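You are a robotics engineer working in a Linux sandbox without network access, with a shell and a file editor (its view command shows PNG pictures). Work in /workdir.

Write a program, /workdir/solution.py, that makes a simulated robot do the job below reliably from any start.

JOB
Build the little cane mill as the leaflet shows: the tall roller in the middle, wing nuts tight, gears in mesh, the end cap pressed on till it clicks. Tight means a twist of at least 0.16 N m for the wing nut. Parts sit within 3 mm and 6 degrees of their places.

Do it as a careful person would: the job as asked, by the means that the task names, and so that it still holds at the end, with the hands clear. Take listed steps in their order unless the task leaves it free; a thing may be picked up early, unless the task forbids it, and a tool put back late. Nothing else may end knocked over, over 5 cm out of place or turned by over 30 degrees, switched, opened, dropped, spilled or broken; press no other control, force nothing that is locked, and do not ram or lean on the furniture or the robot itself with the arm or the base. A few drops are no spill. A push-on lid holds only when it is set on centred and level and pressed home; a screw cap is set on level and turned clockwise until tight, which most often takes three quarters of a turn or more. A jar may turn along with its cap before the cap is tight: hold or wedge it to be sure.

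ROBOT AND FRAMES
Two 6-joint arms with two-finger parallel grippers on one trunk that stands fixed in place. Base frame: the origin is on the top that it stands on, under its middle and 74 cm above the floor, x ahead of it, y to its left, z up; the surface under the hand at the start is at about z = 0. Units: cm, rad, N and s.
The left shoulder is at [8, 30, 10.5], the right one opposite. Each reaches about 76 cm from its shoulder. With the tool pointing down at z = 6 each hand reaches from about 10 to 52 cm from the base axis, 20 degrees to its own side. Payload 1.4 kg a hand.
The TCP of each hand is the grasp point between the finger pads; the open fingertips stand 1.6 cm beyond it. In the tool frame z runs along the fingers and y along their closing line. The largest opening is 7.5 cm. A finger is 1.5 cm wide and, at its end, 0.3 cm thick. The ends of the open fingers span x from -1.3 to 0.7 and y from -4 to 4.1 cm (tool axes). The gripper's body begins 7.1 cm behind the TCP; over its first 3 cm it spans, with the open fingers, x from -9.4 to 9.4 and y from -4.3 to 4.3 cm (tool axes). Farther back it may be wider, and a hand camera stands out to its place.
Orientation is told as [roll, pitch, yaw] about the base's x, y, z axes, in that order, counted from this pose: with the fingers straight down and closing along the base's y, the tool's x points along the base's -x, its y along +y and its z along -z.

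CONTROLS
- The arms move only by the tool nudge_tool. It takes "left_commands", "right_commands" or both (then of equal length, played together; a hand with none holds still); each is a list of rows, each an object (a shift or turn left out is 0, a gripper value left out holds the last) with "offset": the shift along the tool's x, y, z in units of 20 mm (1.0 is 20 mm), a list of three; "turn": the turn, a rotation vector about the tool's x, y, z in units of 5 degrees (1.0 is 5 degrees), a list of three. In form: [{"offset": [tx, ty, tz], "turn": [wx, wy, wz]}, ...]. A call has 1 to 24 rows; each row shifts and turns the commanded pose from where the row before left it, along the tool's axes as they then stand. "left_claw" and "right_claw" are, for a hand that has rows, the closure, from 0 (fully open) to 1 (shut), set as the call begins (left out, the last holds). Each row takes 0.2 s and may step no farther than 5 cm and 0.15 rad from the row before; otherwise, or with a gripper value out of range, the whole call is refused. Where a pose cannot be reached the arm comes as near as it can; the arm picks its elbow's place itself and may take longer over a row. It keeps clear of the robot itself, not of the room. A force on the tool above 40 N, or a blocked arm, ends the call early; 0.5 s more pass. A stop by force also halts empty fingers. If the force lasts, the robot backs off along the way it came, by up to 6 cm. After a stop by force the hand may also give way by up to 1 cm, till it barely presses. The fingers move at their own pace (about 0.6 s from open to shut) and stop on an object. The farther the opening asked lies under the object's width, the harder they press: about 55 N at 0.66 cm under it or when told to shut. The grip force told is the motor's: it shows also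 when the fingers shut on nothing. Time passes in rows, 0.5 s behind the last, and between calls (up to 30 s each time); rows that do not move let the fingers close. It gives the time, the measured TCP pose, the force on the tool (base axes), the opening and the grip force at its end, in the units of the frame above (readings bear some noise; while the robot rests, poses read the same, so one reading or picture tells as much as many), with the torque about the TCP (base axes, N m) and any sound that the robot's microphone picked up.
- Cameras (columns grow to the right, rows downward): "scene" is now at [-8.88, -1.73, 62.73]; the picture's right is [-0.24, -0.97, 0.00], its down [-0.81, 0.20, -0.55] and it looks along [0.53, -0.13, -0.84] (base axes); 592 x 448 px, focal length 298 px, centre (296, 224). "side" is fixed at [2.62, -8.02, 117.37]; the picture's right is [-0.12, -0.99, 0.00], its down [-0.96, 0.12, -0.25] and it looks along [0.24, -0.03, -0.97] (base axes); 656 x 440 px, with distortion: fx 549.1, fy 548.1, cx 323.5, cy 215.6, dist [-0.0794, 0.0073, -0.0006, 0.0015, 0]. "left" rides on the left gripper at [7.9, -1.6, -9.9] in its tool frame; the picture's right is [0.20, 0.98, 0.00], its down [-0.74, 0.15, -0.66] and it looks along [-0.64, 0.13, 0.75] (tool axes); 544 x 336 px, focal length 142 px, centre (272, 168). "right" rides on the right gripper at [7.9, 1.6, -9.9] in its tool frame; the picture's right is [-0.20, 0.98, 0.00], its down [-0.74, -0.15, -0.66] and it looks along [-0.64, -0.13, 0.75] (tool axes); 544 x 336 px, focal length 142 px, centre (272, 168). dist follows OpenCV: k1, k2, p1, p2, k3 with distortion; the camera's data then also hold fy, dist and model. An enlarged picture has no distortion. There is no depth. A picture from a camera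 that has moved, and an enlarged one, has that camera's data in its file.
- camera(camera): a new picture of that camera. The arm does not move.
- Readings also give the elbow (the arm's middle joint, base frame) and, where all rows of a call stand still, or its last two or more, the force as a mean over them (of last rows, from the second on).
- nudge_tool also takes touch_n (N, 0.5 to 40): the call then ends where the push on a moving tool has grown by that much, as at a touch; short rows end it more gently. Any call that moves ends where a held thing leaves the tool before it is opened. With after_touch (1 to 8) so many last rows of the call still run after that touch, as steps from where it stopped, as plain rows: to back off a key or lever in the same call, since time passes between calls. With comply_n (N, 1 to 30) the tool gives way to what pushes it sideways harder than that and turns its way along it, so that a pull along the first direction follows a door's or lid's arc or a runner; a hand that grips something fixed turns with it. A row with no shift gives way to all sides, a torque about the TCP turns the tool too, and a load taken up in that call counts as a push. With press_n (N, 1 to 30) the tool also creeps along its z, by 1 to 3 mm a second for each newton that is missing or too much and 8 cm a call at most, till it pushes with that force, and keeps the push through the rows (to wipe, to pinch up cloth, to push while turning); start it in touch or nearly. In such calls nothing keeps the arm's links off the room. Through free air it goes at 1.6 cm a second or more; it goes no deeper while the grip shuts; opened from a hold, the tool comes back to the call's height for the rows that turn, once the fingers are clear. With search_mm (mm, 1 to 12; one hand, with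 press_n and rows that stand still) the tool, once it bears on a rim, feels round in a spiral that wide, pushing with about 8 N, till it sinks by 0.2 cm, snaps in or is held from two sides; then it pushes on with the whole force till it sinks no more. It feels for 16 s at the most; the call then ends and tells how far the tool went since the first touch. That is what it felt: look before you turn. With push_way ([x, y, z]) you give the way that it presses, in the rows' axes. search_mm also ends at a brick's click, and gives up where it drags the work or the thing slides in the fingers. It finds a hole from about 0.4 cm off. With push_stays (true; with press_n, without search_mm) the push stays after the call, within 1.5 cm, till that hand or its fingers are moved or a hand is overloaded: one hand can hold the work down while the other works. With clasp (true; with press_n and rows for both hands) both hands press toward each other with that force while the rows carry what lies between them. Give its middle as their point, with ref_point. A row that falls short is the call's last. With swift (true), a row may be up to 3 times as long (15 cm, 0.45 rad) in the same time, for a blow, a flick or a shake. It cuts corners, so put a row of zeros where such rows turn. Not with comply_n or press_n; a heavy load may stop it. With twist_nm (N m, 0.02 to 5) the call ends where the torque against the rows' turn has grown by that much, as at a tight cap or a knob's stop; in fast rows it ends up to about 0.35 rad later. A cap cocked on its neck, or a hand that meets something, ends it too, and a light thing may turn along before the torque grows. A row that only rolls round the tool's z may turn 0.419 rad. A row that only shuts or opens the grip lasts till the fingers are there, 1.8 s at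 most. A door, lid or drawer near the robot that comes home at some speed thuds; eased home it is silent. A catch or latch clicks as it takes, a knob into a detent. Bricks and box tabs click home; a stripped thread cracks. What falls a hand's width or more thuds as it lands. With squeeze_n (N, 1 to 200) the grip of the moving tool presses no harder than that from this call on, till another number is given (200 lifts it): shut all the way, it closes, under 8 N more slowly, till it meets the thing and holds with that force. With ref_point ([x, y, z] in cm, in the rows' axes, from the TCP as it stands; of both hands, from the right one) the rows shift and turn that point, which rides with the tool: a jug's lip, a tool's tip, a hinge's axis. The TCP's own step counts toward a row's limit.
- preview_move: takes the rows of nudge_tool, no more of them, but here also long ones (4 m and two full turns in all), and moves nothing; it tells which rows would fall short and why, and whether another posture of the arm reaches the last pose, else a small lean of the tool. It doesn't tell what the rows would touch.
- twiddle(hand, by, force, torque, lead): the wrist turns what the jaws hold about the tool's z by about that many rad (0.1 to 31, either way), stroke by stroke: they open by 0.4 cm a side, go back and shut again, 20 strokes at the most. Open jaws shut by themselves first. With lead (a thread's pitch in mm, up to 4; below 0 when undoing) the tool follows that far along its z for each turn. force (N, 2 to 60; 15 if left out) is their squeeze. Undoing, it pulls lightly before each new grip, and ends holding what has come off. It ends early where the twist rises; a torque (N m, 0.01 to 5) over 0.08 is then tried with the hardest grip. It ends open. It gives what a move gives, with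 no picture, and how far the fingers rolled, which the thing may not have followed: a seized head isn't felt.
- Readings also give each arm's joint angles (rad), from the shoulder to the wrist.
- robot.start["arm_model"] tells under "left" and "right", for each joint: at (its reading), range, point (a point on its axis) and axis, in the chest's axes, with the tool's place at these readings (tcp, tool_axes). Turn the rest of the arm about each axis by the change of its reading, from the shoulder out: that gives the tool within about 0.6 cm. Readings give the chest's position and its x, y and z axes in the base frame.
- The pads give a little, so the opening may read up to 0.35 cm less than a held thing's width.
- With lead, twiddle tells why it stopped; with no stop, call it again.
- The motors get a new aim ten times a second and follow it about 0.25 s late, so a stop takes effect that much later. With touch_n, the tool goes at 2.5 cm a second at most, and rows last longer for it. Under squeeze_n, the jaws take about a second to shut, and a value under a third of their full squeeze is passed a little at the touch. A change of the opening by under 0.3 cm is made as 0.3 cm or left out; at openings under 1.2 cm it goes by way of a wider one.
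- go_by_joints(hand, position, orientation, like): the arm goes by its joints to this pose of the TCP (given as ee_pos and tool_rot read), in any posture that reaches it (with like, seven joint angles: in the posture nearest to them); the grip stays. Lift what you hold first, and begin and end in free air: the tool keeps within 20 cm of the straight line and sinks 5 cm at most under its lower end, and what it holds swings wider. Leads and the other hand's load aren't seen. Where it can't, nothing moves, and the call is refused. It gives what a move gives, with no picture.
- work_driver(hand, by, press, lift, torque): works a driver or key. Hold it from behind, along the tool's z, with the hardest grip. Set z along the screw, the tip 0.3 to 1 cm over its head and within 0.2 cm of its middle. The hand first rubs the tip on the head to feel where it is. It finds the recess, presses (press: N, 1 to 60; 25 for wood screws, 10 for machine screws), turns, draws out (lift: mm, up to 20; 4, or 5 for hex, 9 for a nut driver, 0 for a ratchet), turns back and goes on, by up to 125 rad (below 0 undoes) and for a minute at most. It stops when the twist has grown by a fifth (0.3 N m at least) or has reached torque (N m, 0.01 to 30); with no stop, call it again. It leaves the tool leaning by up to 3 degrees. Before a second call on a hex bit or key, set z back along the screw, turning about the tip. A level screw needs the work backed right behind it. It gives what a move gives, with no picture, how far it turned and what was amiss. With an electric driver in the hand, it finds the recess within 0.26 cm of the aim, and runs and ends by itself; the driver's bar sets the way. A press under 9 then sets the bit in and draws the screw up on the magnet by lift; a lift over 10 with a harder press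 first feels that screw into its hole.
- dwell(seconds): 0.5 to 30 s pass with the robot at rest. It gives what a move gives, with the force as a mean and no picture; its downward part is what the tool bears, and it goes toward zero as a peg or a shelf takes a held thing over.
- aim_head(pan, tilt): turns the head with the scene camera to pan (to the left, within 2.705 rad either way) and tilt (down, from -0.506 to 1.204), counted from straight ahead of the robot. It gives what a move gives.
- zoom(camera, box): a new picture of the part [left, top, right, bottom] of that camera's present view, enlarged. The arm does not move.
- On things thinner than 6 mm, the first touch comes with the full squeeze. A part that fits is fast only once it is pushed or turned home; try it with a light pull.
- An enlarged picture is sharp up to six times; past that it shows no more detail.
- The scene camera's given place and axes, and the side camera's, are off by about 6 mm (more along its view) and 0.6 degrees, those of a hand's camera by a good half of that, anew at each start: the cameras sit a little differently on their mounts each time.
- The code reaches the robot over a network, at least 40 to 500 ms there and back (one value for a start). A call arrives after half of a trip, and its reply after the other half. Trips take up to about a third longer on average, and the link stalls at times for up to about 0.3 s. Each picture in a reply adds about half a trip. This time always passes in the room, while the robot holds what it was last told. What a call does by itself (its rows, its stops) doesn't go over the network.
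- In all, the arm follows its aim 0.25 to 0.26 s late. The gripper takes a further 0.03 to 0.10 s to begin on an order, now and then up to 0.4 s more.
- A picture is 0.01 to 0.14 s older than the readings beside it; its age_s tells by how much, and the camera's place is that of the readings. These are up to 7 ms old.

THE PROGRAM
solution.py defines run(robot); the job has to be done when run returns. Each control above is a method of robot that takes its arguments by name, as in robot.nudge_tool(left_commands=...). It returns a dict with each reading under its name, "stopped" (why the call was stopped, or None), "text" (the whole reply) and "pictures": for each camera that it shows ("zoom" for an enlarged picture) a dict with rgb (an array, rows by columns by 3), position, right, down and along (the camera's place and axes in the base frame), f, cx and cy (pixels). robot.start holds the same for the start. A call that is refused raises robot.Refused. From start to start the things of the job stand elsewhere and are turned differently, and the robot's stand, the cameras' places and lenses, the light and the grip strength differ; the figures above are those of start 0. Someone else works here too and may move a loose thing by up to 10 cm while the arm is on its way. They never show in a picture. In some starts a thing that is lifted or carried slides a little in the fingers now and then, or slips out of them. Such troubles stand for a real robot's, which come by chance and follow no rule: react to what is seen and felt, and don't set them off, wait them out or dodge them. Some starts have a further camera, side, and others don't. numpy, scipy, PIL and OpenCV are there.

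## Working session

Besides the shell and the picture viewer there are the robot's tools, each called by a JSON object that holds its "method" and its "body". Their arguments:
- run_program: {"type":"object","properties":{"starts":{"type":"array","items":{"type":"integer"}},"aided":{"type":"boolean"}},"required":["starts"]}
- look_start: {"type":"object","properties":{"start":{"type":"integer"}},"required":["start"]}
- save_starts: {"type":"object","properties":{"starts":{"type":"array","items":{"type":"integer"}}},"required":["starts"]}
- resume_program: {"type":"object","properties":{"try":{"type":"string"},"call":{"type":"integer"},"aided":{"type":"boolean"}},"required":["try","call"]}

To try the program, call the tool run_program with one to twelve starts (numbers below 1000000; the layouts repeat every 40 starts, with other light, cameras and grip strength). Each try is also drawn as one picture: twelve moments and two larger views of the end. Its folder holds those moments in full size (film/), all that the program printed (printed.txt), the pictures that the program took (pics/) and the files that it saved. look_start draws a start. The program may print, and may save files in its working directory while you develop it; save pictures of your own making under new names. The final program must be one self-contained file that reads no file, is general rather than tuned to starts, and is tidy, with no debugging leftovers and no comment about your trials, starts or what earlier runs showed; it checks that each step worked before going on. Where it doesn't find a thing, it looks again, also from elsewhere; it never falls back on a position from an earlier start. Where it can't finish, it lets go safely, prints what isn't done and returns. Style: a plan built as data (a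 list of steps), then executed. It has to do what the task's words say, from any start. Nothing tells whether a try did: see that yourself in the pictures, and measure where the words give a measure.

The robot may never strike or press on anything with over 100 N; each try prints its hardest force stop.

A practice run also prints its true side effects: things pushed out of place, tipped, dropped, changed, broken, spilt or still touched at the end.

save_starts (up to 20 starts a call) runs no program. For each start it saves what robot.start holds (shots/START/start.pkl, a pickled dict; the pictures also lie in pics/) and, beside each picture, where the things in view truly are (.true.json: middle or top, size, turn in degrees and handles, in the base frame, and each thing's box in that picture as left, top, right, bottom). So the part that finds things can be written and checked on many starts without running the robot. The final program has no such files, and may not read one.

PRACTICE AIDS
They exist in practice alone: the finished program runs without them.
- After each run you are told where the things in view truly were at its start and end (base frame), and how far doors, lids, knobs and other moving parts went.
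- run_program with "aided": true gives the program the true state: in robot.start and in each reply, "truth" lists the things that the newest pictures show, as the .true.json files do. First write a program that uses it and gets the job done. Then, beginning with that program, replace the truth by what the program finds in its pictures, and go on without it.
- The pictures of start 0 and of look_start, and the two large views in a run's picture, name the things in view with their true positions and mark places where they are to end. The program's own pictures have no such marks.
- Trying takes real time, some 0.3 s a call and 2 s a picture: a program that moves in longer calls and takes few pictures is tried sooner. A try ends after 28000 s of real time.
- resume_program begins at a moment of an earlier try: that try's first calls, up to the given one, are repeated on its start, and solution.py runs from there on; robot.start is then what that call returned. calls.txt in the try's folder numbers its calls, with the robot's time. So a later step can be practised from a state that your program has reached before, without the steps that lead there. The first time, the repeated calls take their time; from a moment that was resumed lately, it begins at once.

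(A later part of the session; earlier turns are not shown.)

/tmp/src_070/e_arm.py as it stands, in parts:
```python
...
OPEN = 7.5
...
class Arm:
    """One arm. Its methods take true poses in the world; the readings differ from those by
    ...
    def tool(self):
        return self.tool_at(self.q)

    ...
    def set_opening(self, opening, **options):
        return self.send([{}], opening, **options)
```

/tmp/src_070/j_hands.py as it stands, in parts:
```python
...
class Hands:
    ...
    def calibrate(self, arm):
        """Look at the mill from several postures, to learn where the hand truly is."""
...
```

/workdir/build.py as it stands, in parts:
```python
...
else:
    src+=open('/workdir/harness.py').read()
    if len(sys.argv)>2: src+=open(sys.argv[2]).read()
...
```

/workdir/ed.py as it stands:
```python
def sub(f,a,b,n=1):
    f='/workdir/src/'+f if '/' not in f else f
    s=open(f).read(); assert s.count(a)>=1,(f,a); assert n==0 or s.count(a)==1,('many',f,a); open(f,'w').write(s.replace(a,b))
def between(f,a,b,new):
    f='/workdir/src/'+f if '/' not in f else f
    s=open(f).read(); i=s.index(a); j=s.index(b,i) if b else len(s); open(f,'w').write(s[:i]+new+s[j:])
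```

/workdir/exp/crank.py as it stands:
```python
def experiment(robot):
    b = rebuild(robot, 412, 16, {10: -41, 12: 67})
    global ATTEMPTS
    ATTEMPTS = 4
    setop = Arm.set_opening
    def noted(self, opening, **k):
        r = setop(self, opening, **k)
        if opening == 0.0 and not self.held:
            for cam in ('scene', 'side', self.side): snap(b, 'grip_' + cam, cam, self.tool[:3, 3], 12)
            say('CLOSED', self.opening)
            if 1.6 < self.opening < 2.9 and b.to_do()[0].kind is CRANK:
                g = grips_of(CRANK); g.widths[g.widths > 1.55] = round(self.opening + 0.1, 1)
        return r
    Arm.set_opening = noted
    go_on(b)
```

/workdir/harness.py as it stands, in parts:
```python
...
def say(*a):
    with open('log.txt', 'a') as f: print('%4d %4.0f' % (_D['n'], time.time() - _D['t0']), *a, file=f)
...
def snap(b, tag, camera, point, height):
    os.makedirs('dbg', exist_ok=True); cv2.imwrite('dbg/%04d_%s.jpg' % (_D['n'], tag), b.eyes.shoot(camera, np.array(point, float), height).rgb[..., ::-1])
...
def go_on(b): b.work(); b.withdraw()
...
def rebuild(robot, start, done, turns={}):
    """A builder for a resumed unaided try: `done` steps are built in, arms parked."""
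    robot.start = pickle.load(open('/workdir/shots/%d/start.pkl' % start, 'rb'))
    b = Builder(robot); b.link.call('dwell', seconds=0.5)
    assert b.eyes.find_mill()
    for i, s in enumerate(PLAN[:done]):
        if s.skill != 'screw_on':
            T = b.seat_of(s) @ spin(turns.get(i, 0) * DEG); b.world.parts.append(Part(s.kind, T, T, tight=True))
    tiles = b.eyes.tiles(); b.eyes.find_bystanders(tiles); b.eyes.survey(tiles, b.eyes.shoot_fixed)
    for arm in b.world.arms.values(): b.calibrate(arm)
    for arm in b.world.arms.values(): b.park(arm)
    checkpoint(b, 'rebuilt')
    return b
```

```bash
cd /workdir && sed -i 's/{10: -41, 12: 67}/{10: -131, 12: 157}/' exp/crank.py && python3 build.py dev exp/crank.py && tail -5 runs/065_start412/calls.txt && sed -n 1040,1052p runs/065_start412/calls.txt && cat runs/067_start412/log.txt | head -40
```

```text
3111 lines
1331 2113.2 s zoom
1332 2113.7 s zoom
1333 2114.2 s zoom
1334 2117.2 s nudge_tool
1335 2121.9 s nudge_tool
1040 1591.9 s zoom
1041 1592.5 s zoom
1042 1593.2 s zoom
1043 1593.7 s zoom
1044 1594.2 s zoom
1045 1594.9 s zoom
1046 1595.5 s zoom
1047 1597.0 s zoom
1048 1597.5 s zoom
1049 1613.7 s nudge_tool
1050 1618.6 s nudge_tool
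1051 1619.7 s nudge_tool
1052 1620.1 s zoom
   6    7 foot scene 0.49 [32.94 -1.36 -0.69] [32.25 -1.25  1.2 ] -0.1 0.0
   9   10 foot side 0.51 [32.47 -1.24  0.56] [32.25 -1.25  1.2 ] -0.2 0.0
  25   26    [ 11.9 -35.6   1.2] crank score 0.48 worth 19.2 [  8.31 -36.95   1.76] 81 [300, 300]
  27   29    [ -3.4 -37.7   1.2] end cap score 0.47 worth 7.9 [ -3.3  -37.95   0.77] 1 [261, 226]
  30   37 fingers left 0.45 [-0.83  2.88  0.37 -0.62 -0.15 -0.72]
  31   39 cal left [0.41 0.48] [171, 395] [-0.17 -0.98 -0.13] 4.01
  34   44 fingers left 0.47 [-0.32  2.79 -0.6  -0.31 -0.42 -0.92]
  35   46 cal left [0.4  0.39] [250, 87] [ 0.08  0.69 -0.31] 0.74
  37   53 fingers left 0.46 [ 0.12 -3.04  1.03 -0.22 -0.17  1.09]
  38   55 cal left [0.42 0.42] [123, 178] [ 0.04  0.6  -0.23] 1.29
  41   63 fingers left 0.47 [ 0.19  2.7   0.63 -0.63  0.06 -0.51]
  42   65 cal left [0.81 0.75] [238, 241] [-0.23  0.4  -0.32] 0.57
  45   71 fingers left 0.44 [ 0.67  2.64 -0.01 -0.39 -0.02 -0.73]
  46   73 cal left [0.5 0.6] [193, 325] [ 0.09 -0.07  0.21] 0.11
  48   79 fingers left 0.48 [ 0.11  2.96  1.27 -0.49 -0.18 -0.36]
  49   80 cal left [0.35 0.5 ] [292, 279] [ 0.19  0.41 -0.18] 0.22
  51   85 fingers left 0.42 [ 0.19 -3.33  0.27  0.29 -0.27  0.61]
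  52   87 cal left [0.5 0.5] [331, 352] [-0.06 -0.01 -0.17] 0.53
  52   88 cal left [0.41 0.48] [171, 395] [-0.1  -0.1   0.12] 0.10
  52   88 cal left [0.4  0.37] [251, 84] [ 0.28 -0.12  0.05] 0.74
  52   89 cal left [0.41 0.42] [123, 178] [ 0.04  0.61 -0.21] 1.09
  52   90 cal left [0.81 0.75] [238, 241] [-0.09  0.08 -0.19] 0.08
  52   90 cal left [0.51 0.61] [193, 325] [ 0.16  0.11 -0.01] 0.09
  52   91 cal left [0.35 0.51] [293, 279] [ 0.2   0.27 -0.1 ] 0.27
  52   92 cal left [0.5 0.5] [331, 352] [-0.06 -0.01 -0.16] 0.53
  52   92 misfits [0.64 1.01 0.36 0.36 0.61 1.01]
  52   92 errors [-1.7   0.76 -0.15  0.6  -0.61 -0.1  -0.26 -0.   -0.16 -1.52 -0.74  0.76 -1.79  0.35  1.68 -0.36  0.36  0.09  0.42 -0.09 -0.13]
  58  112 fingers right 0.47 [ 1.05 -3.19 -0.23  0.67  0.5   0.66]
  59  115 cal right [0.44 0.48] [270, 450] [-1.32  0.86  0.05] 2.54
  61  120 fingers right 0.47 [ 2.09 -2.82 -1.93  0.69  0.03  0.92]
  62  122 cal right [0.8  0.75] [219, 324] [ 0.09 -0.02  0.24] 0.95
  64  129 fingers right 0.41 [ 1.17  2.81 -1.33 -0.16 -0.51 -0.55]
  65  131 cal right [0.4  0.41] [219, 400] [-0.01 -0.22  0.47] 1.37
  68  138 fingers right 0.48 [ 0.82 -3.45 -0.63  0.12 -0.64  0.74]
  69  140 cal right [0.8  0.68] [275, 450] [0.21 0.51 0.04] 0.71
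  71  144 fingers right 0.44 [ 0.62 -3.35  0.39 -0.17 -0.85  0.62]
  72  146 cal right [0.75 0.58] [178, 450] [ 0.08 -0.07  0.11] 0.58
  75  153 fingers right 0.47 [ 0.2  -3.45  0.37 -0.16 -0.13  0.76]
  76  155 cal right [0.51 0.52] [358, 316] [-0.35  0.17 -0.41] 0.63
  76  156 cal right [0.44 0.49] [270, 450] [-0.03 -0.24 -0.11] 0.56
```

```bash
cd /workdir && sed -n 40,120p runs/067_start412/log.txt | cut -c1-220; cat runs/067_start412/printed.txt | tail -20; ls runs/067_start412/dbg | tail
```

```text
  76  156 cal right [0.44 0.49] [270, 450] [-0.03 -0.24 -0.11] 0.56
  76  156 cal right [0.8  0.75] [219, 324] [ 0.07 -0.61  0.09] 1.22
  76  157 cal right [0.44 0.42] [222, 387] [-0.13 -0.19 -0.12] 0.30
  76  158 cal right [0.8  0.68] [274, 450] [-0.24  0.14 -0.01] 0.22
  76  159 cal right [0.75 0.58] [178, 450] [ 0.1  -0.02 -0.01] 0.19
  76  160 cal right [0.51 0.52] [358, 316] [0.02 0.   0.02] 0.07
  76  160 misfits [0.94 0.66 0.66 0.78 0.56 0.12]
  76  160 errors [-1.24  0.49 -0.15 -0.27 -0.79 -0.08 -0.21  0.23 -0.15 -0.91 -0.64  1.08  1.84  0.14 -0.75  0.3   0.94  0.15  0.22  0.41  0.19]
  78  171 CK rebuilt
  78  171 CK step put on the crank
  80  174 turn king roller ['-33:0.21', '-5:0.41', '-2:0.43', '-1:0.44', '2:0.42', '8:0.37'] -> -0.6 [273, 102]
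  80  191 route put on the crank right 14.3 [  8.31 -36.95   1.76] tilt 81 w 2.20 lean 26 [13.3   0.44  6.1 ]
  85  211 sight crank [0.52 0.53 0.63] [450, 296, 450] part [ 0.01  0.03 -0.06] tool [-0.04  0.24  0.05]
  91  218 at grip None [0.13 0.04 0.08] open 4.00/4.00 [-0.4, -0.4, 1.3]
  95  222 CLOSED 0.0
  95  222 gripped 0.00 of 2.20 39.0 [-1.4, -0.2, -0.1]
 100  228    [  8.34 -36.94   1.78] crank score 0.52 worth 37.8 [  8.31 -36.95   1.8 ] 80 [300, 290, 232]
 100  228 TROUBLE the grip on the crank missed 
 100  228 CK step put on the crank
 104  238 mill 0.71 [244, 306] [ 0.01  0.   -0.01] 0.00
 104  238    still wing nut 0.23 [205, 210] [-0.07  0.03 -0.01]
 104  238    still wing nut 0.23 [204, 218] [-0.03  0.   -0.04]
 109  246    still wing nut 0.23 [300, 300, 300] [-0.07  0.03  0.  ]
 109  246 TROUBLE the wing nut is no longer in its place 
 109  246 CK step start the right wing nut
 112  253 mill 0.70 [256, 306] [ 0.01  0.   -0.01] 0.00
 112  253    still wing nut 0.23 [204, 218] [-0.03  0.   -0.03]
 117  261    still wing nut 0.25 [300, 300, 300] [-0.04 -0.   -0.02]
 117  261 TROUBLE the wing nut is no longer in its place 
 117  261 CK step start the right wing nut
 120  267 mill 0.68 [268, 318] [ 0.01  0.   -0.01] 0.01
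 122  269    still end cap 0.49 [261, 226] [ 0.01 -0.   -0.01]
 124  271    still crank 0.47 [300, 300] [-0.    0.    0.02]
 129  282 in seat? 0.38 [-0.06  0.07 -0.24] [   0.23    2.26 -130.44]
 144  303    [ 12.2 -45.8   0. ] wing nut score 0.16 worth 0.6 [ 13.02 -46.08   0.34] 20 [206, 196]
 146  309    [ 21.2 -38.    0. ] wing nut score 0.31 worth 1.2 [ 20.04 -36.76   1.75] 32 [222, 262]
 148  315    [-5.8 27.7  1.2] wing nut score 0.11 worth -5.0 [-6.43 27.65  0.55] 126 [239, 219]
 150  321    [-5.8 19.6  1.2] wing nut score 0.10 worth -5.2 [-5.49 20.    1.39] 24 [219, 214]
 152  327    [ 21.5 -31.4   0. ] wing nut score 0.26 worth -2.7 [ 22.64 -32.86  -0.73] 92 [111, 195]
 154  333    [11.9 12.4  1.2] wing nut score 0.13 worth -2.6 [10.62 12.68  1.31] 46 [67, 216]
 170  355    [ 12.2 -45.8   0. ] wing nut score 0.14 worth 1.1 [ 12.07 -46.31  -0.19] 46 [198, 229]
 172  361    [ 21.2 -38.    0. ] wing nut score 0.31 worth 1.0 [ 20.05 -36.78   1.65] 25 [218, 262]
 174  367    [-5.8 27.7  1.2] wing nut score 0.12 worth -4.7 [-6.43 27.66  0.56] 126 [240, 218]
 176  373    [-5.8 19.6  1.2] wing nut score 0.11 worth -5.1 [-5.46 20.02  1.33] 3 [222, 260]
 178  379    [ 21.2 -31.7   0. ] wing nut score 0.26 worth -3.1 [ 22.64 -32.86  -0.76] 92 [107, 197]
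 180  384    [11.9 12.4  1.2] wing nut score 0.12 worth -2.6 [10.51 12.47  1.27] 53 [56, 230]
 187  400    [-5.5 19.6  1.2] wing nut score 0.10 worth -5.0 [-5.78 19.02  1.3 ] 125 [300, 190, 51]
 190  409    [-11.8  10.    1.2] wing nut score 0.18 worth -7.2 [-12.12  10.19   0.61] 21 [208, 300, 219]
 193  417    [-11.8  13.9   1.2] wing nut score 0.20 worth -5.4 [-13.04  14.72   1.31] 46 [300, 300, 222]
 202  441    [ 19.7 -30.8   1.2] wing nut score 0.19 worth -5.6 [ 21.48 -29.69   0.53] 85 [193, 206, 209]
 205  449    [-12.4 -14.6   1.2] wing nut score 0.14 worth -10.3 [-13.32 -15.86   0.6 ] 82 [300, 300, 246]
 208  458    [-12.4  -9.8   1.2] wing nut score 0.18 worth -4.1 [-12.43 -10.54   1.51] 48 [300, 300, 201]
 224  496    [ 11.  -45.8   0. ] wing nut score 0.27 worth 4.9 [ 12.33 -45.9    0.54] 119 [300, 199, 0]
 227  504    [ 26.6 -44.6   0. ] wing nut score 0.36 worth -2.6 [ 28.17 -44.43  -0.07] 86 [134, 75, 43]
 233  517    [ 22.1 -30.8   0. ] wing nut score 0.22 worth -1.5 [ 23.51 -31.04  -0.25] 34 [300, 218, 0]
 243  544    [-4.9 20.2  1.2] wing nut score 0.11 worth -7.5 [-5.48 19.98  1.37] 24 [213, 231, 226]
 243  544 CK step tighten the right wing nut
 251  565 seen wing nut [0.16 0.53] [0.16 0.   0.  ] [421, 0, 0] place [ 0.1  -0.   -0.01] [ 0.41 -0.63 -1.06] tool [ 0.02 -0.12  0.15] 0.4
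 251  566 seen wing nut [0.46 0.53] [0.46 0.   0.  ] [397, 0, 0] place [ 0.02 -0.11 -0.57] [ 2.73 -1.19 -0.37] tool [-0.01 -0.    0.02] 0.1
 254  587   stop stopped in row 5 (right hand): the torque grew by the amount asked; the commanded pose is now the measured one [0.0, -0.02, -0.06] 69
 255  595 stroke 72..66 w 1.57 h 0.55 [0.0, -0.15, 0.39] 
 261  623 seen wing nut [0.45 0.51] [0.44 0.54 0.  ] [373, 58, 0] place [-0.02 -0.05 -0.02] [-0.56  0.23  4.15] tool [-0.07  0.09  0.04] 0.3
 261  623 TRUE 
 263  626 mill 0.67 [232, 207] [-0.    0.   -0.01] -0.05
 263  626 CK step start the left wing nut
 263  683 route start the left wing nut right 29.5 [ 12.33 -45.9    0.54] tilt 119 w 4.05 lean 10 [ 0.34 -1.19  1.02]
 269  714 sight wing nut [0.22 0.15 0.03] [422, 133, 34] part [ 0.02  0.03 -0.01] tool [-0.15 -0.64  0.51]
 272  721    [ 12.33 -45.9    0.54] wing nut score 0.13 worth 0.1 [ 12.85 -47.21  -0.1 ] 11 [300, 127, 0]
 272  721 TROUBLE the wing nut is no longer where it was 
 272  721 CK step start the left wing nut
 276  731 mill 0.69 [256, 318] [ 0.01  0.   -0.01] 0.01
 278  733    still end cap 0.48 [261, 226] [ 0.01 -0.   -0.01]
 280  735    still crank 0.47 [300, 300] [-0.    0.    0.02]
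 284  744 in seat? 0.38 [-0.02 -0.07 -0.48] [  0.38  -0.13 -23.51]
 299  766    [ 12.2 -45.8   0. ] wing nut score 0.13 worth -0.1 [ 12.18 -46.35  -0.26] 48 [214, 231]
 301  772    [-5.8 27.7  1.2] wing nut score 0.09 worth -5.3 [-6.12 27.63  2.05] 129 [211, 221]
 303  779    [ 21.2 -38.    0. ] wing nut score 0.31 worth 1.3 [ 20.04 -36.75   1.76] 32 [223, 262]
 305  786    [-5.8 19.6  1.2] wing nut score 0.10 worth -5.2 [-5.59 19.72  0.99] 169 [220, 225]
 307  792    [ 21.5 -31.4   0. ] wing nut score 0.27 worth -2.1 [ 22.59 -32.83  -0.61] 92 [121, 189]
 309  798    [11.9 12.4  1.2] wing nut score 0.17 worth -1.7 [10.46 12.76  1.22] 44 [86, 199]
 325  821    [ 12.2 -45.8   0. ] wing nut score 0.18 worth 1.1 [ 13.05 -46.14  -0.13] 170 [213, 227]
1782 s, put on the crank: the grip on the crank missed. Clearing up and looking again.
1800 s, put on the crank: the wing nut is no longer in its place. Clearing up and looking again.
1815 s, start the right wing nut: the wing nut is no longer in its place. Clearing up and looking again.
2114 s, start the left wing nut: the wing nut is no longer where it was. Clearing up and looking again.
2354 s, start the left wing nut: the wing nut is no longer where it was. Clearing up and looking again.
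2401 s, start the left wing nut: the wing nut slipped out of the fingers. Clearing up and looking again.
0269_sight.jpg
0404_sight.jpg
0426_sight.jpg
0432_grip_scene.jpg
0433_grip_side.jpg
0434_grip_left.jpg
0571_sight.jpg
0578_grip_scene.jpg
0579_grip_side.jpg
0580_grip_right.jpg
```

```bash
cd /workdir && cat src/d_kit.py | sed -n 1,290p
```

```text
# ---------------------------------------------------------------- the kit
# The world frame has its origin under the middle of the mill's foot, on the board; x points away
# from the spout. A part's frame has its origin at the bottom of its axis and z up, as it is built in.

TABLE = -1.2
BOARD = (-12.45, 20.55, -44.0, 44.0)
SHAFTS, STUDS, HOLDERS = (-5.0, 0.0, 5.0), (-10.8, 10.8), ((14.0, 20.0), (14.0, 29.0), (14.0, 38.0))
STUD_TOP, HUB_FLATS, HEX_PLAY = 12.9, 2.1, 8 * DEG


def at_height(outline, z):
    return [(*p, z) for p in outline]


def foot_shape():
    s = Shape(0.2, COLOURED)
    s.box(-5.8, 5.8, -12.8, 12.8, 0, 1.0, False)
    s.box(-8.5, -5.6, -1.6, 1.6, 0, 1.7, False)
    corners = np.array([(-5.8, -2), (-5.8, -12.8), (5.8, -12.8), (5.8, 12.8), (-5.8, 12.8), (-5.8, 2)])
    for a, b in zip(corners, corners[1:]):
        low, high = np.minimum(a, b) - 0.2, np.maximum(a, b) + 0.2
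        s.box(low[0], high[0], low[1], high[1], 0, 2.0, False)
        s.rod((*a, 2.0), (*b, 2.0), 0.2, paint=OUTLINE)
    for y in SHAFTS:
        s.drum(1.7, 1.0, 2.5, (0, y), (False, True), False, 0.12)
        s.circle(0.92, 2.35, (0, y), (1.07, 2.5), 0.12)
    for y in STUDS:
        s.drum(1.3, 1.0, 2.5, (0, y), (False, True), False, 0.12)
        s.drum(0.39, 2.5, STUD_TOP - 0.05, (0, y), (False, False))
        s.circle(0.3, STUD_TOP, (0, y))
    return s.finish()


def board_shape():
    s, (x0, x1, y0, y1) = Shape(0.5, COLOURED), BOARD
    for inset, z in ((0.22, 0.08), (0.0, -0.28)):
        s.loop(at_height([(x0 + inset, y0 + inset), (x1 - inset, y0 + inset), (x1 - inset, y1 - inset),
                          (x0 + inset, y1 - inset)], z))
    s.step = 0.2
    for at in HOLDERS:
        s.drum(2.2, 0, 2.1, at, (False, True))
        s.circle(0.61, 2.1, at)
    for y in (-8.0, 8.0):
        s.box(12.2, 17.8, y - 0.5, y + 0.5, 0, 0.8, False)
    return s.finish()


def slab_shape(rim=None):
    """The board's body, or only a rim of that width round it."""
    s, (x0, x1, y0, y1) = Shape(), BOARD
    for box in [(x0, x0 + rim, y0, y1), (x1 - rim, x1, y0, y1), (x0, x1, y0, y0 + rim), (x0, x1, y1 - rim, y1)] \
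            if rim else [BOARD]:
        s.box(*box, TABLE, -0.1, False)
    return s.finish()


def leaflet_shape():
    s, section = Shape(0.6), [(0, 0), (14.9, 25.7), (19, 0)]
    s.block([(x, -21, z) for x, z in section], [(x, 21, z) for x, z in section], False)
    s.loop([(0, -21, 0.1), (0, 21, 0.1), (14.9, 21, 25.7), (14.9, -21, 25.7)])
    return s.finish()


def heap_shape(radius):
    s = Shape()
    s.drum(radius, 0, 6.0)
    s.drum(0.65 * radius, 6.0, 11.0)
    return s.finish()


def bush_shape():
    s = Shape(0.08, COLOURED)
    s.drum(0.78, 0, 0.2, rims=(True, False), sides=False)
    s.drum(0.89, 0.11, 1.5)
    s.drum(1.39, 1.5, 2.3)
    s.circle(0.63, 0)
    s.circle(0.77, 2.3)
    s.circle(0.63, 2.13, mouth=(0.77, 2.3))
    return s.finish()


def roller_shape(top, tip=None, flutes=0):
    s = Shape(0.12)
    for at in polygon(2.34, flutes) if flutes else ():
        s.line((*at, 2.0), (*at, 8.5))
    s.drum(0.46, 0, 0.2, rims=(True, False), sides=False)
    s.drum(0.59, 0.13, 2.0)
    s.drum(2.34, 2.0, 8.5)
    s.drum(0.59, 8.5, 9.5)
    s.drum(0.54, 9.5, top - 0.15, rims=(False, False))
    s.drum(0.39, top - 0.2, top, rims=(False, True), sides=False)
    if tip:
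        s.drum(0.29, top, tip)
    return s.finish()


def shaft_shape(top):
    """The six-sided upper end of a roller."""
    s = Shape(0.06)
    s.prism(polygon(0.577, 6), 9.5, top - 0.17, False)
    for corner in polygon(0.577, 6):
        s.line((*corner, 9.6), (*corner, top - 0.17))
    s.loop(at_height(polygon(0.577, 6), top - 0.17))
    s.loop(at_height(polygon(0.41, 6), top))
    return s.finish()


def spacer_shape():
    s = Shape(0.1)
    s.drum(0.9, 0, 7.5)
    for z, depth in ((0, 0.15), (7.5, -0.15)):
        s.circle(0.44, z + depth, mouth=(0.6, z), step=0.05)
    return s.finish()


def bridge_shape():
    s = Shape(0.2, COLOURED)
    s.box(-2.3, 2.3, -12.5, 12.5, 0, 1.0)
    for y in SHAFTS + STUDS:
        s.circle(0.61 if y in SHAFTS else 0.4, 1.0, (0, y), step=0.1)
    return s.finish()


def nut_shape():
    s = Shape(0.06, COLOURED)
    s.drum(0.9, 0, 1.1)
    s.circle(0.42, 1.1)
    s.circle(0.42, 0)
    wing = [(0.7, 0.15), (1.35, 0.4), (2.08, 1.2), (2.07, 1.92), (1.59, 2.1), (0.67, 1.06)]
    for k in (1, -1):
        s.block([(k * x, -0.17, z) for x, z in wing], [(k * x, 0.17, z) for x, z in wing])
    return s.finish()


def gear_shape():
    s = Shape(0.1)
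    s.drum(2.1, 0, 1.2, rims=(False, False), sides=False)
    s.drum(1.19, 1.2, 2.37, rims=(False, True))
    tooth = [(2.05, -0.275), (2.5, -0.235), (2.85, -0.085), (2.85, 0.085), (2.5, 0.235), (2.05, 0.275)]
    for k in range(12):
        low, high = (apply(spin(k * 30 * DEG), at_height(tooth, z)) for z in (0, 1.2))
        s.block(low, high, False)
        for i in range(5):
            s.line(low[i], low[i + 1])
            s.line(high[i], high[i + 1])
        s.line(low[2], high[2])
        s.line(low[3], high[3])
        s.line(high[5], apply(spin(30 * DEG), high[0]))
    s.step = 0.04
    s.loop(at_height(polygon(0.612, 6), 2.4))
    s.loop(at_height(polygon(0.612, 6), 0))
    return s.finish()


def crank_shape():
    s = Shape(0.15, COLOURED)
    s.box(0.9, 13.9, -0.75, 0.75, 0.4, 1.2)
    s.drum(1.1, 1.2, 6.5, (13.3, 0))
    s.drum(0.78, 6.5, 7.0, (13.3, 0), (False, True), False)
    s.step = 0.07
    s.drum(1.2, 0, 1.6)
    s.loop(at_height(polygon(0.612, 6, 30 * DEG), 1.6))
    return s.finish()


def cap_shape():
    s = Shape(0.07, COLOURED)
    s.drum(1.1, 0, 1.21)
    s.drum(0.79, 1.2, 1.5, rims=(False, True), sides=False)
    s.circle(0.43, 0)
    return s.finish()


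def plain_shape(*drums):
    s = Shape(0.3)
    for r, z0, z1 in drums:
        s.drum(r, z0, z1)
    return s.finish()


@dataclass
class Hold:
    """Where a part may be gripped: a point, the width there and the closing lines' headings (degrees)."""
    point: tuple
    width: float
    headings: tuple = (0,)
    cost: float = 0.0


@dataclass(eq=False)
class Kind:
    """A kind of part. It looks the same after 1/turns of a turn round its axis (24: it is round).
    It may be found at these tilts or as it rests after a lay: let go at one tilt, it comes to a second, rolled by a
    third angle."""
    name: str
    count: int
    colour: str
    shape: Shape
    turns: int
    holds: list
    tilts: tuple
    lays: tuple = ((0, 0),)
    solid: Shape = None
    pattern: Shape = None
    weight: float = 0.0
    centre: tuple = (0, 0, 0.5)

    def __post_init__(self):
        self.solid, self.pattern = self.solid or self.shape, self.pattern or self.shape
        self.middle = self.shape.centre
        skin = np.vstack([self.solid.samples[:, :3]] + [self._skin(rod) for rod in self.solid.rods])
        self.skin = skin[np.unique(np.round(skin / 0.35), axis=0, return_index=True)[1]]

    def other_turns(self):
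        """Turns round its axis that make it look different, the least first."""
        twelfths = sorted(range(-5, 7), key=abs) if self.turns < 24 else [0]
        return [k * math.pi / 6 / self.turns for k in twelfths]

    @staticmethod
    def _skin(rod):
        rings = np.linspace(0, rod[6], max(2, round(rod[6] / 0.7)))
        return np.array([(*(rod[:2] + p), rod[2] + z) for z in rings for p in polygon(rod[7], round(6 + 6 * rod[7]))])


def along_axis(width, heights, cost=0.0):
    return [Hold((0, 0, z), width, cost=cost) for z in heights]


def roller_kind(name, count, top, tip, shaft_holds):
    holds = [Hold((0, 0, z), 4.65, cost=0.15 * abs(z - 5.4)) for z in (4.2, 5.4, 6.6, 7.7)]
    return Kind(name, count, "steel", roller_shape(top, tip), 24, holds + along_axis(1.1, shaft_holds, 3.5),
                (0, 90, 101, 80), ((90, 90),), pattern=roller_shape(top, tip, 12), weight=4.7, centre=(0, 0, 5.4))


SHAKY = 6.0
BUSH = Kind("bush", 3, "bronze", bush_shape(), 24, along_axis(2.8, [1.9]) + along_axis(1.8, [0.6], 0.3),
            (0, 180, 72, 90, 35), ((0, 0), (15, 0), (72, 72), (88, 72), (102, 72), (180, 180)))
SIDE_ROLLER = roller_kind("side roller", 2, 11.8, None, [10.6])
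KING_ROLLER = roller_kind("king roller", 1, 14.2, 15.1, [10.8, 12.4])
SPACER = Kind("spacer", 2, "grey", spacer_shape(), 24, along_axis(1.8, [3.8, 5.0, 6.2]), (0, 90), ((0, 0), (90, 90)))
BRIDGE = Kind("bridge", 1, "red", bridge_shape(), 2,
              [Hold((0, y, 0.5), 4.6, cost=0.15 * abs(y)) for y in (-4, -2.5, -1, 1, 2.5, 4)], (0,), weight=3.0)
NUT = Kind("wing nut", 2, "bronze", nut_shape(), 2,
           [Hold((0, 0, 0.7), 1.8, (90,)), Hold((0, 0, 1.55), 4.15, (0,), 0.6),
            Hold((0, 0, 1.55), 4.05, (-16, 16), SHAKY), Hold((1.6, 0, 1.5), 0.35, (90, 270), 0.5)],
           (0, 25, 48, 90, 125, 180), ((0, 0), (15, 0), (28, 0), (40, 0), (90, 90, 19), (90, 90, -19), (85, 90),
                                       (100, 90), (125, 125), (155, 125), (48, 48, 90), (75, 48, 90)))
GEAR = Kind("gear", 3, "black", gear_shape(), 6,
            [Hold((0, 0, 2.0), 2.35, (30,)), Hold((0, 0, 0.6), 5.6, (15, 45), SHAKY)],
            (0, 16, 180, 145), ((0, 0), *((*lay, roll) for lay in ((25, 0), (50, 0), (90, 90)) for roll in (15, -15))),
            solid=plain_shape((2.85, 0, 1.2), (1.2, 1.2, 2.4)))
CRANK = Kind("crank", 1, "red", crank_shape(), 1,
             [Hold((x, 0, 0.8), 1.5, (90, 270), 0.25 * (x - 2.2)) for x in (2.2, 3.0, 4.2, 6.0)]
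             + [Hold((13.3, 0, z), 2.2, (0, 180), SHAKY) for z in (4.0, 5.5)],
             (0,), ((0, 0), (12, 0), (12, 0, 180), (90, 90), (90, 90, 180)))
CAP = Kind("end cap", 1, "yellow", cap_shape(), 24, along_axis(2.2, [0.5, 0.9]), (0, 180, 90, 45),
           ((0, 0), (20, 0), (90, 90), (78, 90), (102, 90), (180, 180)))
KINDS = [BRIDGE, CRANK, GEAR, BUSH, NUT, CAP, KING_ROLLER, SIDE_ROLLER, SPACER]

FOOT_SHAPE, BOARD_SHAPE, LEAFLET_SHAPE = foot_shape(), board_shape(), leaflet_shape()
SLAB_SHAPE, RIM_SHAPE, HANDLE_SHAPE = slab_shape(), slab_shape(0.45), plain_shape((1.1, 1.2, 7.0))
SHAFT_SHAPES = {SIDE_ROLLER.name: shaft_shape(11.8), KING_ROLLER.name: shaft_shape(14.2)}


def ground(pts):
    """The height of the foot's tray, the board or the table under points."""
    x0, x1, y0, y1 = BOARD
    x, y = pts[..., 0], pts[..., 1]
    return np.where((x > x0) & (x < x1) & (y > y0) & (y < y1), 1.0 * ((abs(x) < 5.8) & (abs(y) < 12.8)), TABLE)


def ground_distance(pts):
    x0, x1, y0, y1 = BOARD
    x, y, z = pts[..., 0], pts[..., 1], pts[..., 2]
    beyond = np.maximum(np.maximum(x0 - x, x - x1), np.maximum(y0 - y, y - y1))
    to_board = np.where(beyond > 0, np.hypot(beyond, np.maximum(z, 0)), z)
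    return np.minimum(to_board, z - TABLE)


def resting(kind, R, xy):
    """The pose of a part with that orientation and its middle over xy, let down on the board or table."""
    T = pose(np.array([xy[0], xy[1], 0.0]) - R @ kind.middle, R)
    skin = apply(T, kind.skin)
    return shifted(T, Z * (ground(skin) - skin[:, 2]).max())
```

```bash
cd /workdir && python3 - <<'E'
from ed import sub
sub('harness.py', "    for arm in b.world.arms.values(): b.calibrate(arm)\n", "    for arm in b.world.arms.values(): arm.set_opening(OPEN); b.calibrate(arm)\n")
E
cat > exp/crank.py <<'E'
def experiment(robot):
    b = rebuild(robot, 412, 16, {10: -131, 12: 157})
    global ATTEMPTS
    ATTEMPTS = 4
    setop = Arm.set_opening
    def noted(self, opening, **k):
        r = setop(self, opening, **k)
        if opening == 0.0 and not self.held:
            for cam in ('scene', 'side', self.side): snap(b, 'grip_' + cam, cam, self.tool[:3, 3], 12)
            say('CLOSED', self.opening)
        return r
    Arm.set_opening = noted
    go_on(b)
E
python3 build.py dev exp/crank.py
```

```text
3109 lines
Traceback (most recent call last):
  File "<stdin>", line 2, in <module>
  File "/workdir/ed.py", line 3, in sub
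    s=open(f).read(); assert s.count(a)>=1,(f,a); assert n==0 or s.count(a)==1,('many',f,a); open(f,'w').write(s.replace(a,b))
      ~~~~^^^
FileNotFoundError: [Errno 2] No such file or directory: '/workdir/src/harness.py'
```

{"method": "resume_program", "body": {"try": "065_start412", "call": 1048}}

```text
start 412: the program ran to its end; ended at 2019 s after 271 calls; force stops 0; side effects: none; picture: runs/070_start412/film.png
truly, at the start (base frame, cm): bronze bush middle [42.2, 37.4, 2.4], turned 11.0 degrees; side roller middle [52.6, 51.5, 2.3], turned 0.0 degrees; iron gear middle [47.8, -23.1, 2.4], turned 115.0 degrees; bronze bush middle [22.5, 33.2, 2.4], turned 130.0 degrees; king roller middle [46.5, 18.0, 8.9], turned -90.0 degrees; iron gear middle [38.1, -42.7, 2.4], turned 34.0 degrees; bronze bush middle [32.1, 16.4, 2.4], turned -12.0 degrees; side roller middle [51.3, 29.0, 7.1], turned 48.0 degrees; iron gear middle [46.5, -40.0, 2.4], turned -90.0 degrees; spacer tube middle [27.0, 26.0, 5.0], turned -90.0 degrees; spacer tube middle [27.0, 18.0, 5.0], turned -90.0 degrees; bridge plate middle [47.5, -2.0, 2.5], turned -90.0 degrees; mill crank middle [35.2, -25.2, 4.7], turned -115.0 degrees; wing nut middle [18.6, -18.7, 1.3], turned 174.0 degrees; wing nut middle [24.4, -29.8, 2.3], turned -168.0 degrees; end cap middle [29.2, -40.0, 2.0], turned 165.0 degrees
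truly, at the end (base frame, cm): side roller middle [32.5, 3.0, 8.5], turned -167.0 degrees; iron gear middle [32.5, 3.0, 13.5], turned 134.0 degrees; king roller middle [32.6, -2.0, 10.2], turned -149.0 degrees; iron gear middle [32.6, -1.9, 13.5], turned 31.0 degrees; side roller middle [32.5, -6.9, 8.5], turned -44.0 degrees; iron gear middle [32.5, -6.9, 13.5], turned -45.0 degrees; spacer tube middle [32.6, 8.8, 7.5], turned -104.0 degrees; spacer tube middle [32.4, -12.8, 7.5], turned 0.0 degrees; bridge plate middle [32.5, -1.9, 11.8], turned -90.0 degrees; mill crank middle [38.5, 1.6, 17.8], turned 31.0 degrees; wing nut middle [32.5, 8.8, 13.3], turned 157.0 degrees; wing nut middle [32.5, -12.8, 13.3], turned -130.0 degrees; end cap middle [32.7, -1.9, 17.5], turned -73.0 degrees
```

```bash
cd /workdir && ls runs | tail -2 && grep -v -E "^ *[0-9]+ +[0-9]+ (cal|fingers|misfits|errors)" runs/070_start412/log.txt | cut -c1-210 | head -150
```

```text
069_start409
070_start412
   6    7 foot scene 0.49 [32.94 -1.36 -0.7 ] [32.25 -1.25  1.2 ] -0.1 0.0
   9   10 foot side 0.51 [32.47 -1.23  0.56] [32.25 -1.25  1.2 ] -0.2 0.0
  25   26    [ 11.9 -35.6   1.2] crank score 0.58 worth 42.3 [ 13.18 -39.06   0.8 ] 101 [294, 300]
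  27   30    [ -3.4 -37.7   1.2] end cap score 0.47 worth 7.8 [ -3.31 -37.95   0.77] 1 [260, 226]
  90  180 CK rebuilt
  90  180 CK step put on the crank
  92  182 turn king roller ['-32:0.21', '-5:0.41', '-3:0.42', '-1:0.44', '3:0.42', '8:0.37'] -> -0.9 [273, 102]
  92  193 route put on the crank right 28.0 [ 13.18 -39.06   0.8 ] tilt 101 w 2.20 lean 4 [13.3  -1.29  3.61]
  98  207 sight crank [0.53 0.58 0.59] [450, 294, 450] part [ 0.    0.02 -0.  ] tool [0.1  0.37 0.05]
 101  210 at grip None [-0.02 -0.05  0.  ] open 4.00/4.00 [6.7, -2.2, 0.1]
 105  223 CLOSED 2.08
 105  223 gripped 2.08 of 2.20 51.4 [5.4, -3.1, 1.2]
 106  231 lifted [-2.4, 1.9, -2.8] 2.08 [0.14 0.07 3.18] [ 0.16  0.3  -0.46  0.16  0.    0.05]
 109  234 held crank [0.49 0.  ] [0.43 0.55 0.55] [450, 256, 237] place [0.14 0.02 0.17] [ 0.2  -0.01  0.13] tool [ 0.01 -0.18  0.07] 0.1
 114  242 held crank [0.46 0.  ] [0.46 0.32 0.22] [450, 227, 144] place [-0.12 -0.03  0.05] [ 2.29 -1.62  1.52] tool [-0.09  0.25 -0.04] 0.3
 115  244    down 0 [ 0.04 -0.2   1.82] [-0.6  -0.13  0.08] [-0.5, -0.4, 0.0] 
 116  246    down 0 [ 0.08 -0.12  0.56] [-0.6  -0.07  0.01] [3.3, -0.1, 0.8] 
 117  248    down 0 [ 0.01 -0.14 -0.08] [-0.59 -0.17 -0.08] [1.6, -0.8, 1.1] 
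 118  259    down 3 [-0.16 -0.31 -0.31] [-0.78  0.09 -0.1 ] [1.4, 0.6, 0.4] 
 120  271 opened [-0.09  0.09  0.  ] [-0.29 -0.02  0.44]
 121  286 route put on the crank right 14.6 [  4.   -28.     1.19] tilt 90 w 2.20 lean 25 [13.3  -1.05  5.86]
 125  298 sight crank [0.52 0.53 0.5 ] [450, 450, 450] part [ 0.33 -0.06  0.16] tool [0.44 0.09 0.27]
 130  303 at grip None [ 0.03  0.06 -0.04] open 3.97/4.00 [0.9, 0.1, 1.4]
 134  326 CLOSED 2.11
 134  326 gripped 2.11 of 2.20 51.5 [1.7, -0.8, 0.1]
 135  336 lifted [-0.6, -0.1, -2.1] 2.11 [-0.06  0.04  3.05] [ 0.23 -0.17  0.35 -0.38  0.36  0.28]
 138  339 held crank [0.53 0.  ] [0.51 0.55 0.57] [450, 289, 223] place [-0.03 -0.03  0.06] [0.61 0.12 0.18] tool [0.   0.   0.04] 0.3
 143  353 held crank [0.5 0. ] [0.5  0.09 0.11] [450, 299, 323] place [ 0.21  0.03 -0.73] [-4.79  0.22  4.39] tool [-0.01  0.21 -0.01] 0.2
 147  359 held crank [0.4 0. ] [0.4  0.1  0.11] [450, 296, 286] place [ 0.01 -0.02 -0.02] [-0.19 -0.01  0.43] tool [ 0.03  0.2  -0.03] 0.1
 148  361    down 0 [0.01 0.07 1.87] [ 0.12 -0.28  0.02] [-0.6, -0.2, -0.1] 
 149  363    down 0 [-0.03  0.03  0.75] [ 0.23 -0.22  0.05] [-1.0, 0.0, 0.3] 
 150  367    down 0 [ 0.1  -0.04  0.1 ] [ 0.34 -0.29 -0.01] [-2.5, 0.5, 1.6] 
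 151  376    down 3 [ 0.1  -0.11 -0.01] [-0.02 -0.35 -0.13] [0.6, -0.5, 0.7] 
 153  387 opened [-0.26 -0.09  0.04] [-0.28 -0.51 -0.1 ]
 154  389 route put on the crank right 2.8 [  8.  -36.    3.5] tilt 0 w 1.50 lean 25 [1.59 0.   2.  ]
 159  397 sight crank [0.14 0.15 0.34] [450, 214, 254] part [ 0.15 -0.12  0.05] tool [0.13 0.14 0.07]
 162  402    [  8.  -36.    3.5] crank score 0.58 worth 27.0 [  9.24 -35.6    3.47] 0 [275, 189, 129]
 162  403 route put on the crank right 5.9 [  9.24 -35.6    3.47] tilt 0 w 1.50 lean 25 [1.59 0.   2.  ]
 166  409 sight crank [0.58 0.61 0.51] [450, 262, 244] part [ 0.04  0.01 -0.04] tool [0.2  0.15 0.02]
 170  414 at grip None [-0.06  0.01 -0.01] open 3.29/3.30 [0.3, 0.4, 0.9]
 174  430 CLOSED 1.51
 174  430 gripped 1.51 of 1.50 51.4 [-0.8, 0.6, 0.5]
 175  437 lifted [0.2, -0.3, -1.7] 1.51 [-0.14  0.03  3.02] [ 0.05 -0.12  0.54 -0.31 -0.01 -0.01]
 178  440 held crank [0.58 0.  ] [0.58 0.56 0.48] [277, 171, 112] place [-0.07 -0.01  0.12] [-0.32  0.8  -0.37] tool [-0.07  0.07  0.08] 0.5
 183  452 held crank [0.57 0.  ] [0.57 0.56 0.46] [284, 138, 120] place [ 0.04 -0.02  0.02] [ 0.16  0.7  -0.03] tool [ 0.02 -0.02 -0.01] 0.5
 183  452 CK over put on the crank
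 187  458 held crank [0.49 0.45] [0.47 0.54 0.53 0.42] [268, 105, 139, 119] place [0.02 0.   0.04] [-0.08  0.41 -0.06] tool [ 0.01 -0.05  0.03] 0.2
 187  458   off [-0.07 -0.01  1.11] [-0.44  1.13  0.1 ]
 193  469 held crank [0.47 0.44] [0.45 0.52 0.5  0.43] [267, 105, 152, 121] place [-0.01  0.01 -0.  ] [-0.06 -0.13  0.04] tool [-0.13  0.08 -0.03] 0.2
 193  469   off [-0.08  0.12  0.29] [0.22 0.25 0.05]
 200  482 held crank [0.48 0.44] [0.47 0.52 0.53 0.42] [267, 105, 142, 121] place [ 0.01 -0.01  0.02] [0.16 0.21 0.  ] tool [-0.02 -0.01 -0.03] 0.1
 200  482   off [-0.1  -0.04  0.23] [0.13 0.27 0.09]
 200  482 CK lined
 201  486    down 0 [ 0.08 -0.03  2.76] [-0.18  0.06  0.02] [1.0, 2.0, 0.1] 
 202  491    down 0 [0.04 0.01 1.81] [-0.33  0.3   0.14] [1.7, 2.1, 1.5] 
 203  501    down 0 [ 0.04 -0.01  0.6 ] [-0.39  0.4   0.14] [1.6, 3.2, 0.9] 
 204  513    down 0 [ 0.08 -0.    0.04] [-0.09  0.11  0.07] [-1.1, -0.7, 2.6] 
 206  540    down 0 [0.01 0.02 0.04] [ 0.21 -0.11  0.09] [2.4, 2.3, 4.9] 
 207  551    down 3 [-0.05  0.07  0.  ] [ 0.05 -0.15  0.13] [0.1, -0.7, 3.5] 
 209  571 opened [-0.26  0.    0.05] [ 0.03 -0.46  0.11]
 213  576 seen crank [0.56 0.43] [0.56 0.63 0.48] [290, 220, 138] place [ 0.34  0.18 -0.33] [ 0.08  3.39 -0.  ] tool [ 0.17 -0.1   0.05] 0.5
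 213  576 TRUE 
 215  578 mill 0.70 [243, 131] [-0.01  0.   -0.01] 0.08
 215  579 CK step press on the end cap
 215  579 route press on the end cap right 2.9 [ -3.31 -37.95   0.77] tilt 1 w 2.20 lean 31 [0.   0.71 2.05]
 220  587 sight end cap [0.68 0.67 0.  ] [239, 118, 0] part [-0.   -0.04 -0.03] tool [0.21 0.32 0.11]
 226  593 at grip None [ 0.03  0.11 -0.  ] open 4.00/4.00 [-0.2, 0.6, 1.6]
 230  597 CLOSED 2.0
 230  597 gripped 2.00 of 2.20 51.1 [-0.3, -0.6, 0.3]
 231  600 lifted [0.1, -1.1, -0.9] 2.00 [ 0.09 -0.    3.08] [ 0.01  0.32  0.02 -0.3  -0.05  0.02]
 234  603 held end cap [0.67 0.  ] [0.66 0.67 0.  ] [131, 70, 0] place [ 0.05 -0.   -0.05] [0.2  0.19 0.01] tool [-0.08 -0.1   0.02] 0.0
 239  615 held end cap [0.69 0.  ] [0.68 0.74 0.  ] [132, 46, 0] place [ 0.02  0.01 -0.02] [-0.04 -0.16  0.01] tool [ 0.05 -0.12  0.05] 0.0
 239  615 CK over press on the end cap
 243  622 held end cap [0.63 0.39] [0.66 0.57 0.69 0.  ] [131, 131, 51, 0] place [-0.02 -0.01  0.03] [-0.05  0.17 -0.01] tool [ 0.01 -0.12  0.06] 0.6
 243  622   off [-0.12 -0.1   1.09] [-0.3   0.89 -0.  ]
 250  636 held end cap [0.61 0.4 ] [0.62 0.55 0.72 0.  ] [131, 131, 53, 0] place [-0.01 -0.01  0.01] [ 0.06  0.05 -0.02] tool [-0.1   0.09 -0.  ] 0.2
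 250  636   off [0.18 0.05 0.32] [0.16 0.08 0.  ]
 255  648 held end cap [0.6 0.4] [0.62 0.55 0.7  0.  ] [131, 131, 54, 0] place [-0.  0.  0.] [-0.06 -0.05  0.  ] tool [-0.05 -0.01 -0.05] 0.1
 255  648   off [0.02 0.04 0.23] [ 0.18 -0.13 -0.  ]
 255  648 CK lined
 256  654    down 0 [ 0.03 -0.04  0.55] [-0.19  0.31 -0.15] [1.5, 0.6, 0.3] 
 257  666    down 0 [0.07 0.01 0.08] [ 0.09  0.18 -0.08] [-0.2, 1.5, 2.4] 
 258  683    down 3 [0.07 0.02 0.  ] [ 0.33 -0.06 -0.08] [-2.7, -1.8, 1.7] 
 259  701    press 6 -0.07136231881032273 [-0.3, 0.4, 10.8] 
 260  717    press 9 -0.1820273405503503 [0.9, 0.4, 12.8] heard: snap
 262  740 opened [-0.11 -0.08 -0.14] [-0.15 -0.28  0.15]
 266  746 seen end cap [0.65 0.4 ] [0.62 0.7  0.  ] [237, 105, 0] place [0.08 0.06 0.06] [ 0.03  0.24 -0.  ] tool [ 0.03 -0.06  0.1 ] 0.4
 266  746 TRUE 
 268  750 mill 0.73 [215, 196] [-0.  0. -0.] 0.07
 271  757 END
```

```bash
cd /workdir && cat runs/065_start411/printed.txt; cat tmp/span.py; cat tmp/offl.py | head -60
```

```text
274 s, put in the right bush: the bush is no longer where it was. Clearing up and looking again.
502 s, put in the left bush: the bush slipped out of the fingers. Clearing up and looking again.
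1333 s, start the left wing nut: the wing nut slipped out of the fingers. Clearing up and looking again.
1518 s, start the left wing nut: the right arm fell short of its way (stopped in row 10 (right hand): the held thing left the tool; the commanded pose is now the measured one). Clearing up and looking again.
1599 s, start the left wing nut: the wing nut is no longer where it was. Clearing up and looking again.
1649 s, start the left wing nut: the wing nut is no longer where it was. Clearing up and looking again.
1695 s, start the left wing nut: the wing nut is no longer where it was. Clearing up and looking again.
1768 s, start the left wing nut: the wing nut is no longer where it was. Clearing up and looking again.
2036 s, start the left wing nut: the wing nut slipped out of the fingers. Clearing up and looking again.
The mill is built.
import sys,glob,os,json
run=sys.argv[1]; t0,t1=float(sys.argv[2]),float(sys.argv[3])
L=[l.split() for l in open(run+'/calls.txt')]
calls=[(int(l[0]),float(l[1])) for l in L if l[-1]=='zoom']
pics=sorted(glob.glob(run+'/pics/*_zoom.png'),key=lambda f:int(os.path.basename(f).split('_')[0]))
for (n,t),f in zip(calls,pics):
    if t0<=t<=t1:
        p=json.load(open(f[:-3]+'json')); print(n,t,os.path.basename(f),[round(x) for x in p['position']],round(p['f']))
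import sys, json, os
sys.path.insert(0,'/workdir/tmp'); os.chdir('/workdir/tmp')
from dev import *
import dev
def say(*a): print(*a)
dev.say=say
def load(run,n,fix=None,name=None):
    f='/workdir/runs/%s/pics/%03d_zoom'%(run,n); p=json.load(open(f+'.json')); p['rgb']=cv2.imread(f+'.png')[...,::-1].copy()
    C=camera_pose(p); cam=name or ('side' if p['position'][2]>90 else 'scene' if p['position'][0]<-3 and p['position'][2]>50 else 'right')
    return View(p,(fix[cam] if fix else np.eye(4))@C,cam,[],grey_of(p['rgb']))
def fixes(run,ns,mill):
    out={}
    for n in ns:
        v=load(run,n); s,T=max((Eyes._fit_mill([v],pose(mill),sp) for sp in (1,1.7)),key=lambda p:p[0]); out[v.camera]=inv(T); print(v.camera,s,T[:3,3])
    out['right']=out['left']=inv(pose(mill))
    return out
def draw(views,shape,Ts,f='/workdir/tmp/m.png'):
    rows=[]
    for T in Ts:
        ims=[]
        for v in views:
            im=v.rgb[...,::-1].copy()
            for p in Sighting(v,shape,[T],most=600).trace()[1]: cv2.circle(im,tuple((p*16).astype(int)),12,(0,255,0),-1,cv2.LINE_AA,4)
            ims.append(cv2.copyMakeBorder(im,0,448-im.shape[0],0,0,0))
        rows.append(np.hstack(ims))
    cv2.imwrite(f,np.vstack(rows))
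```

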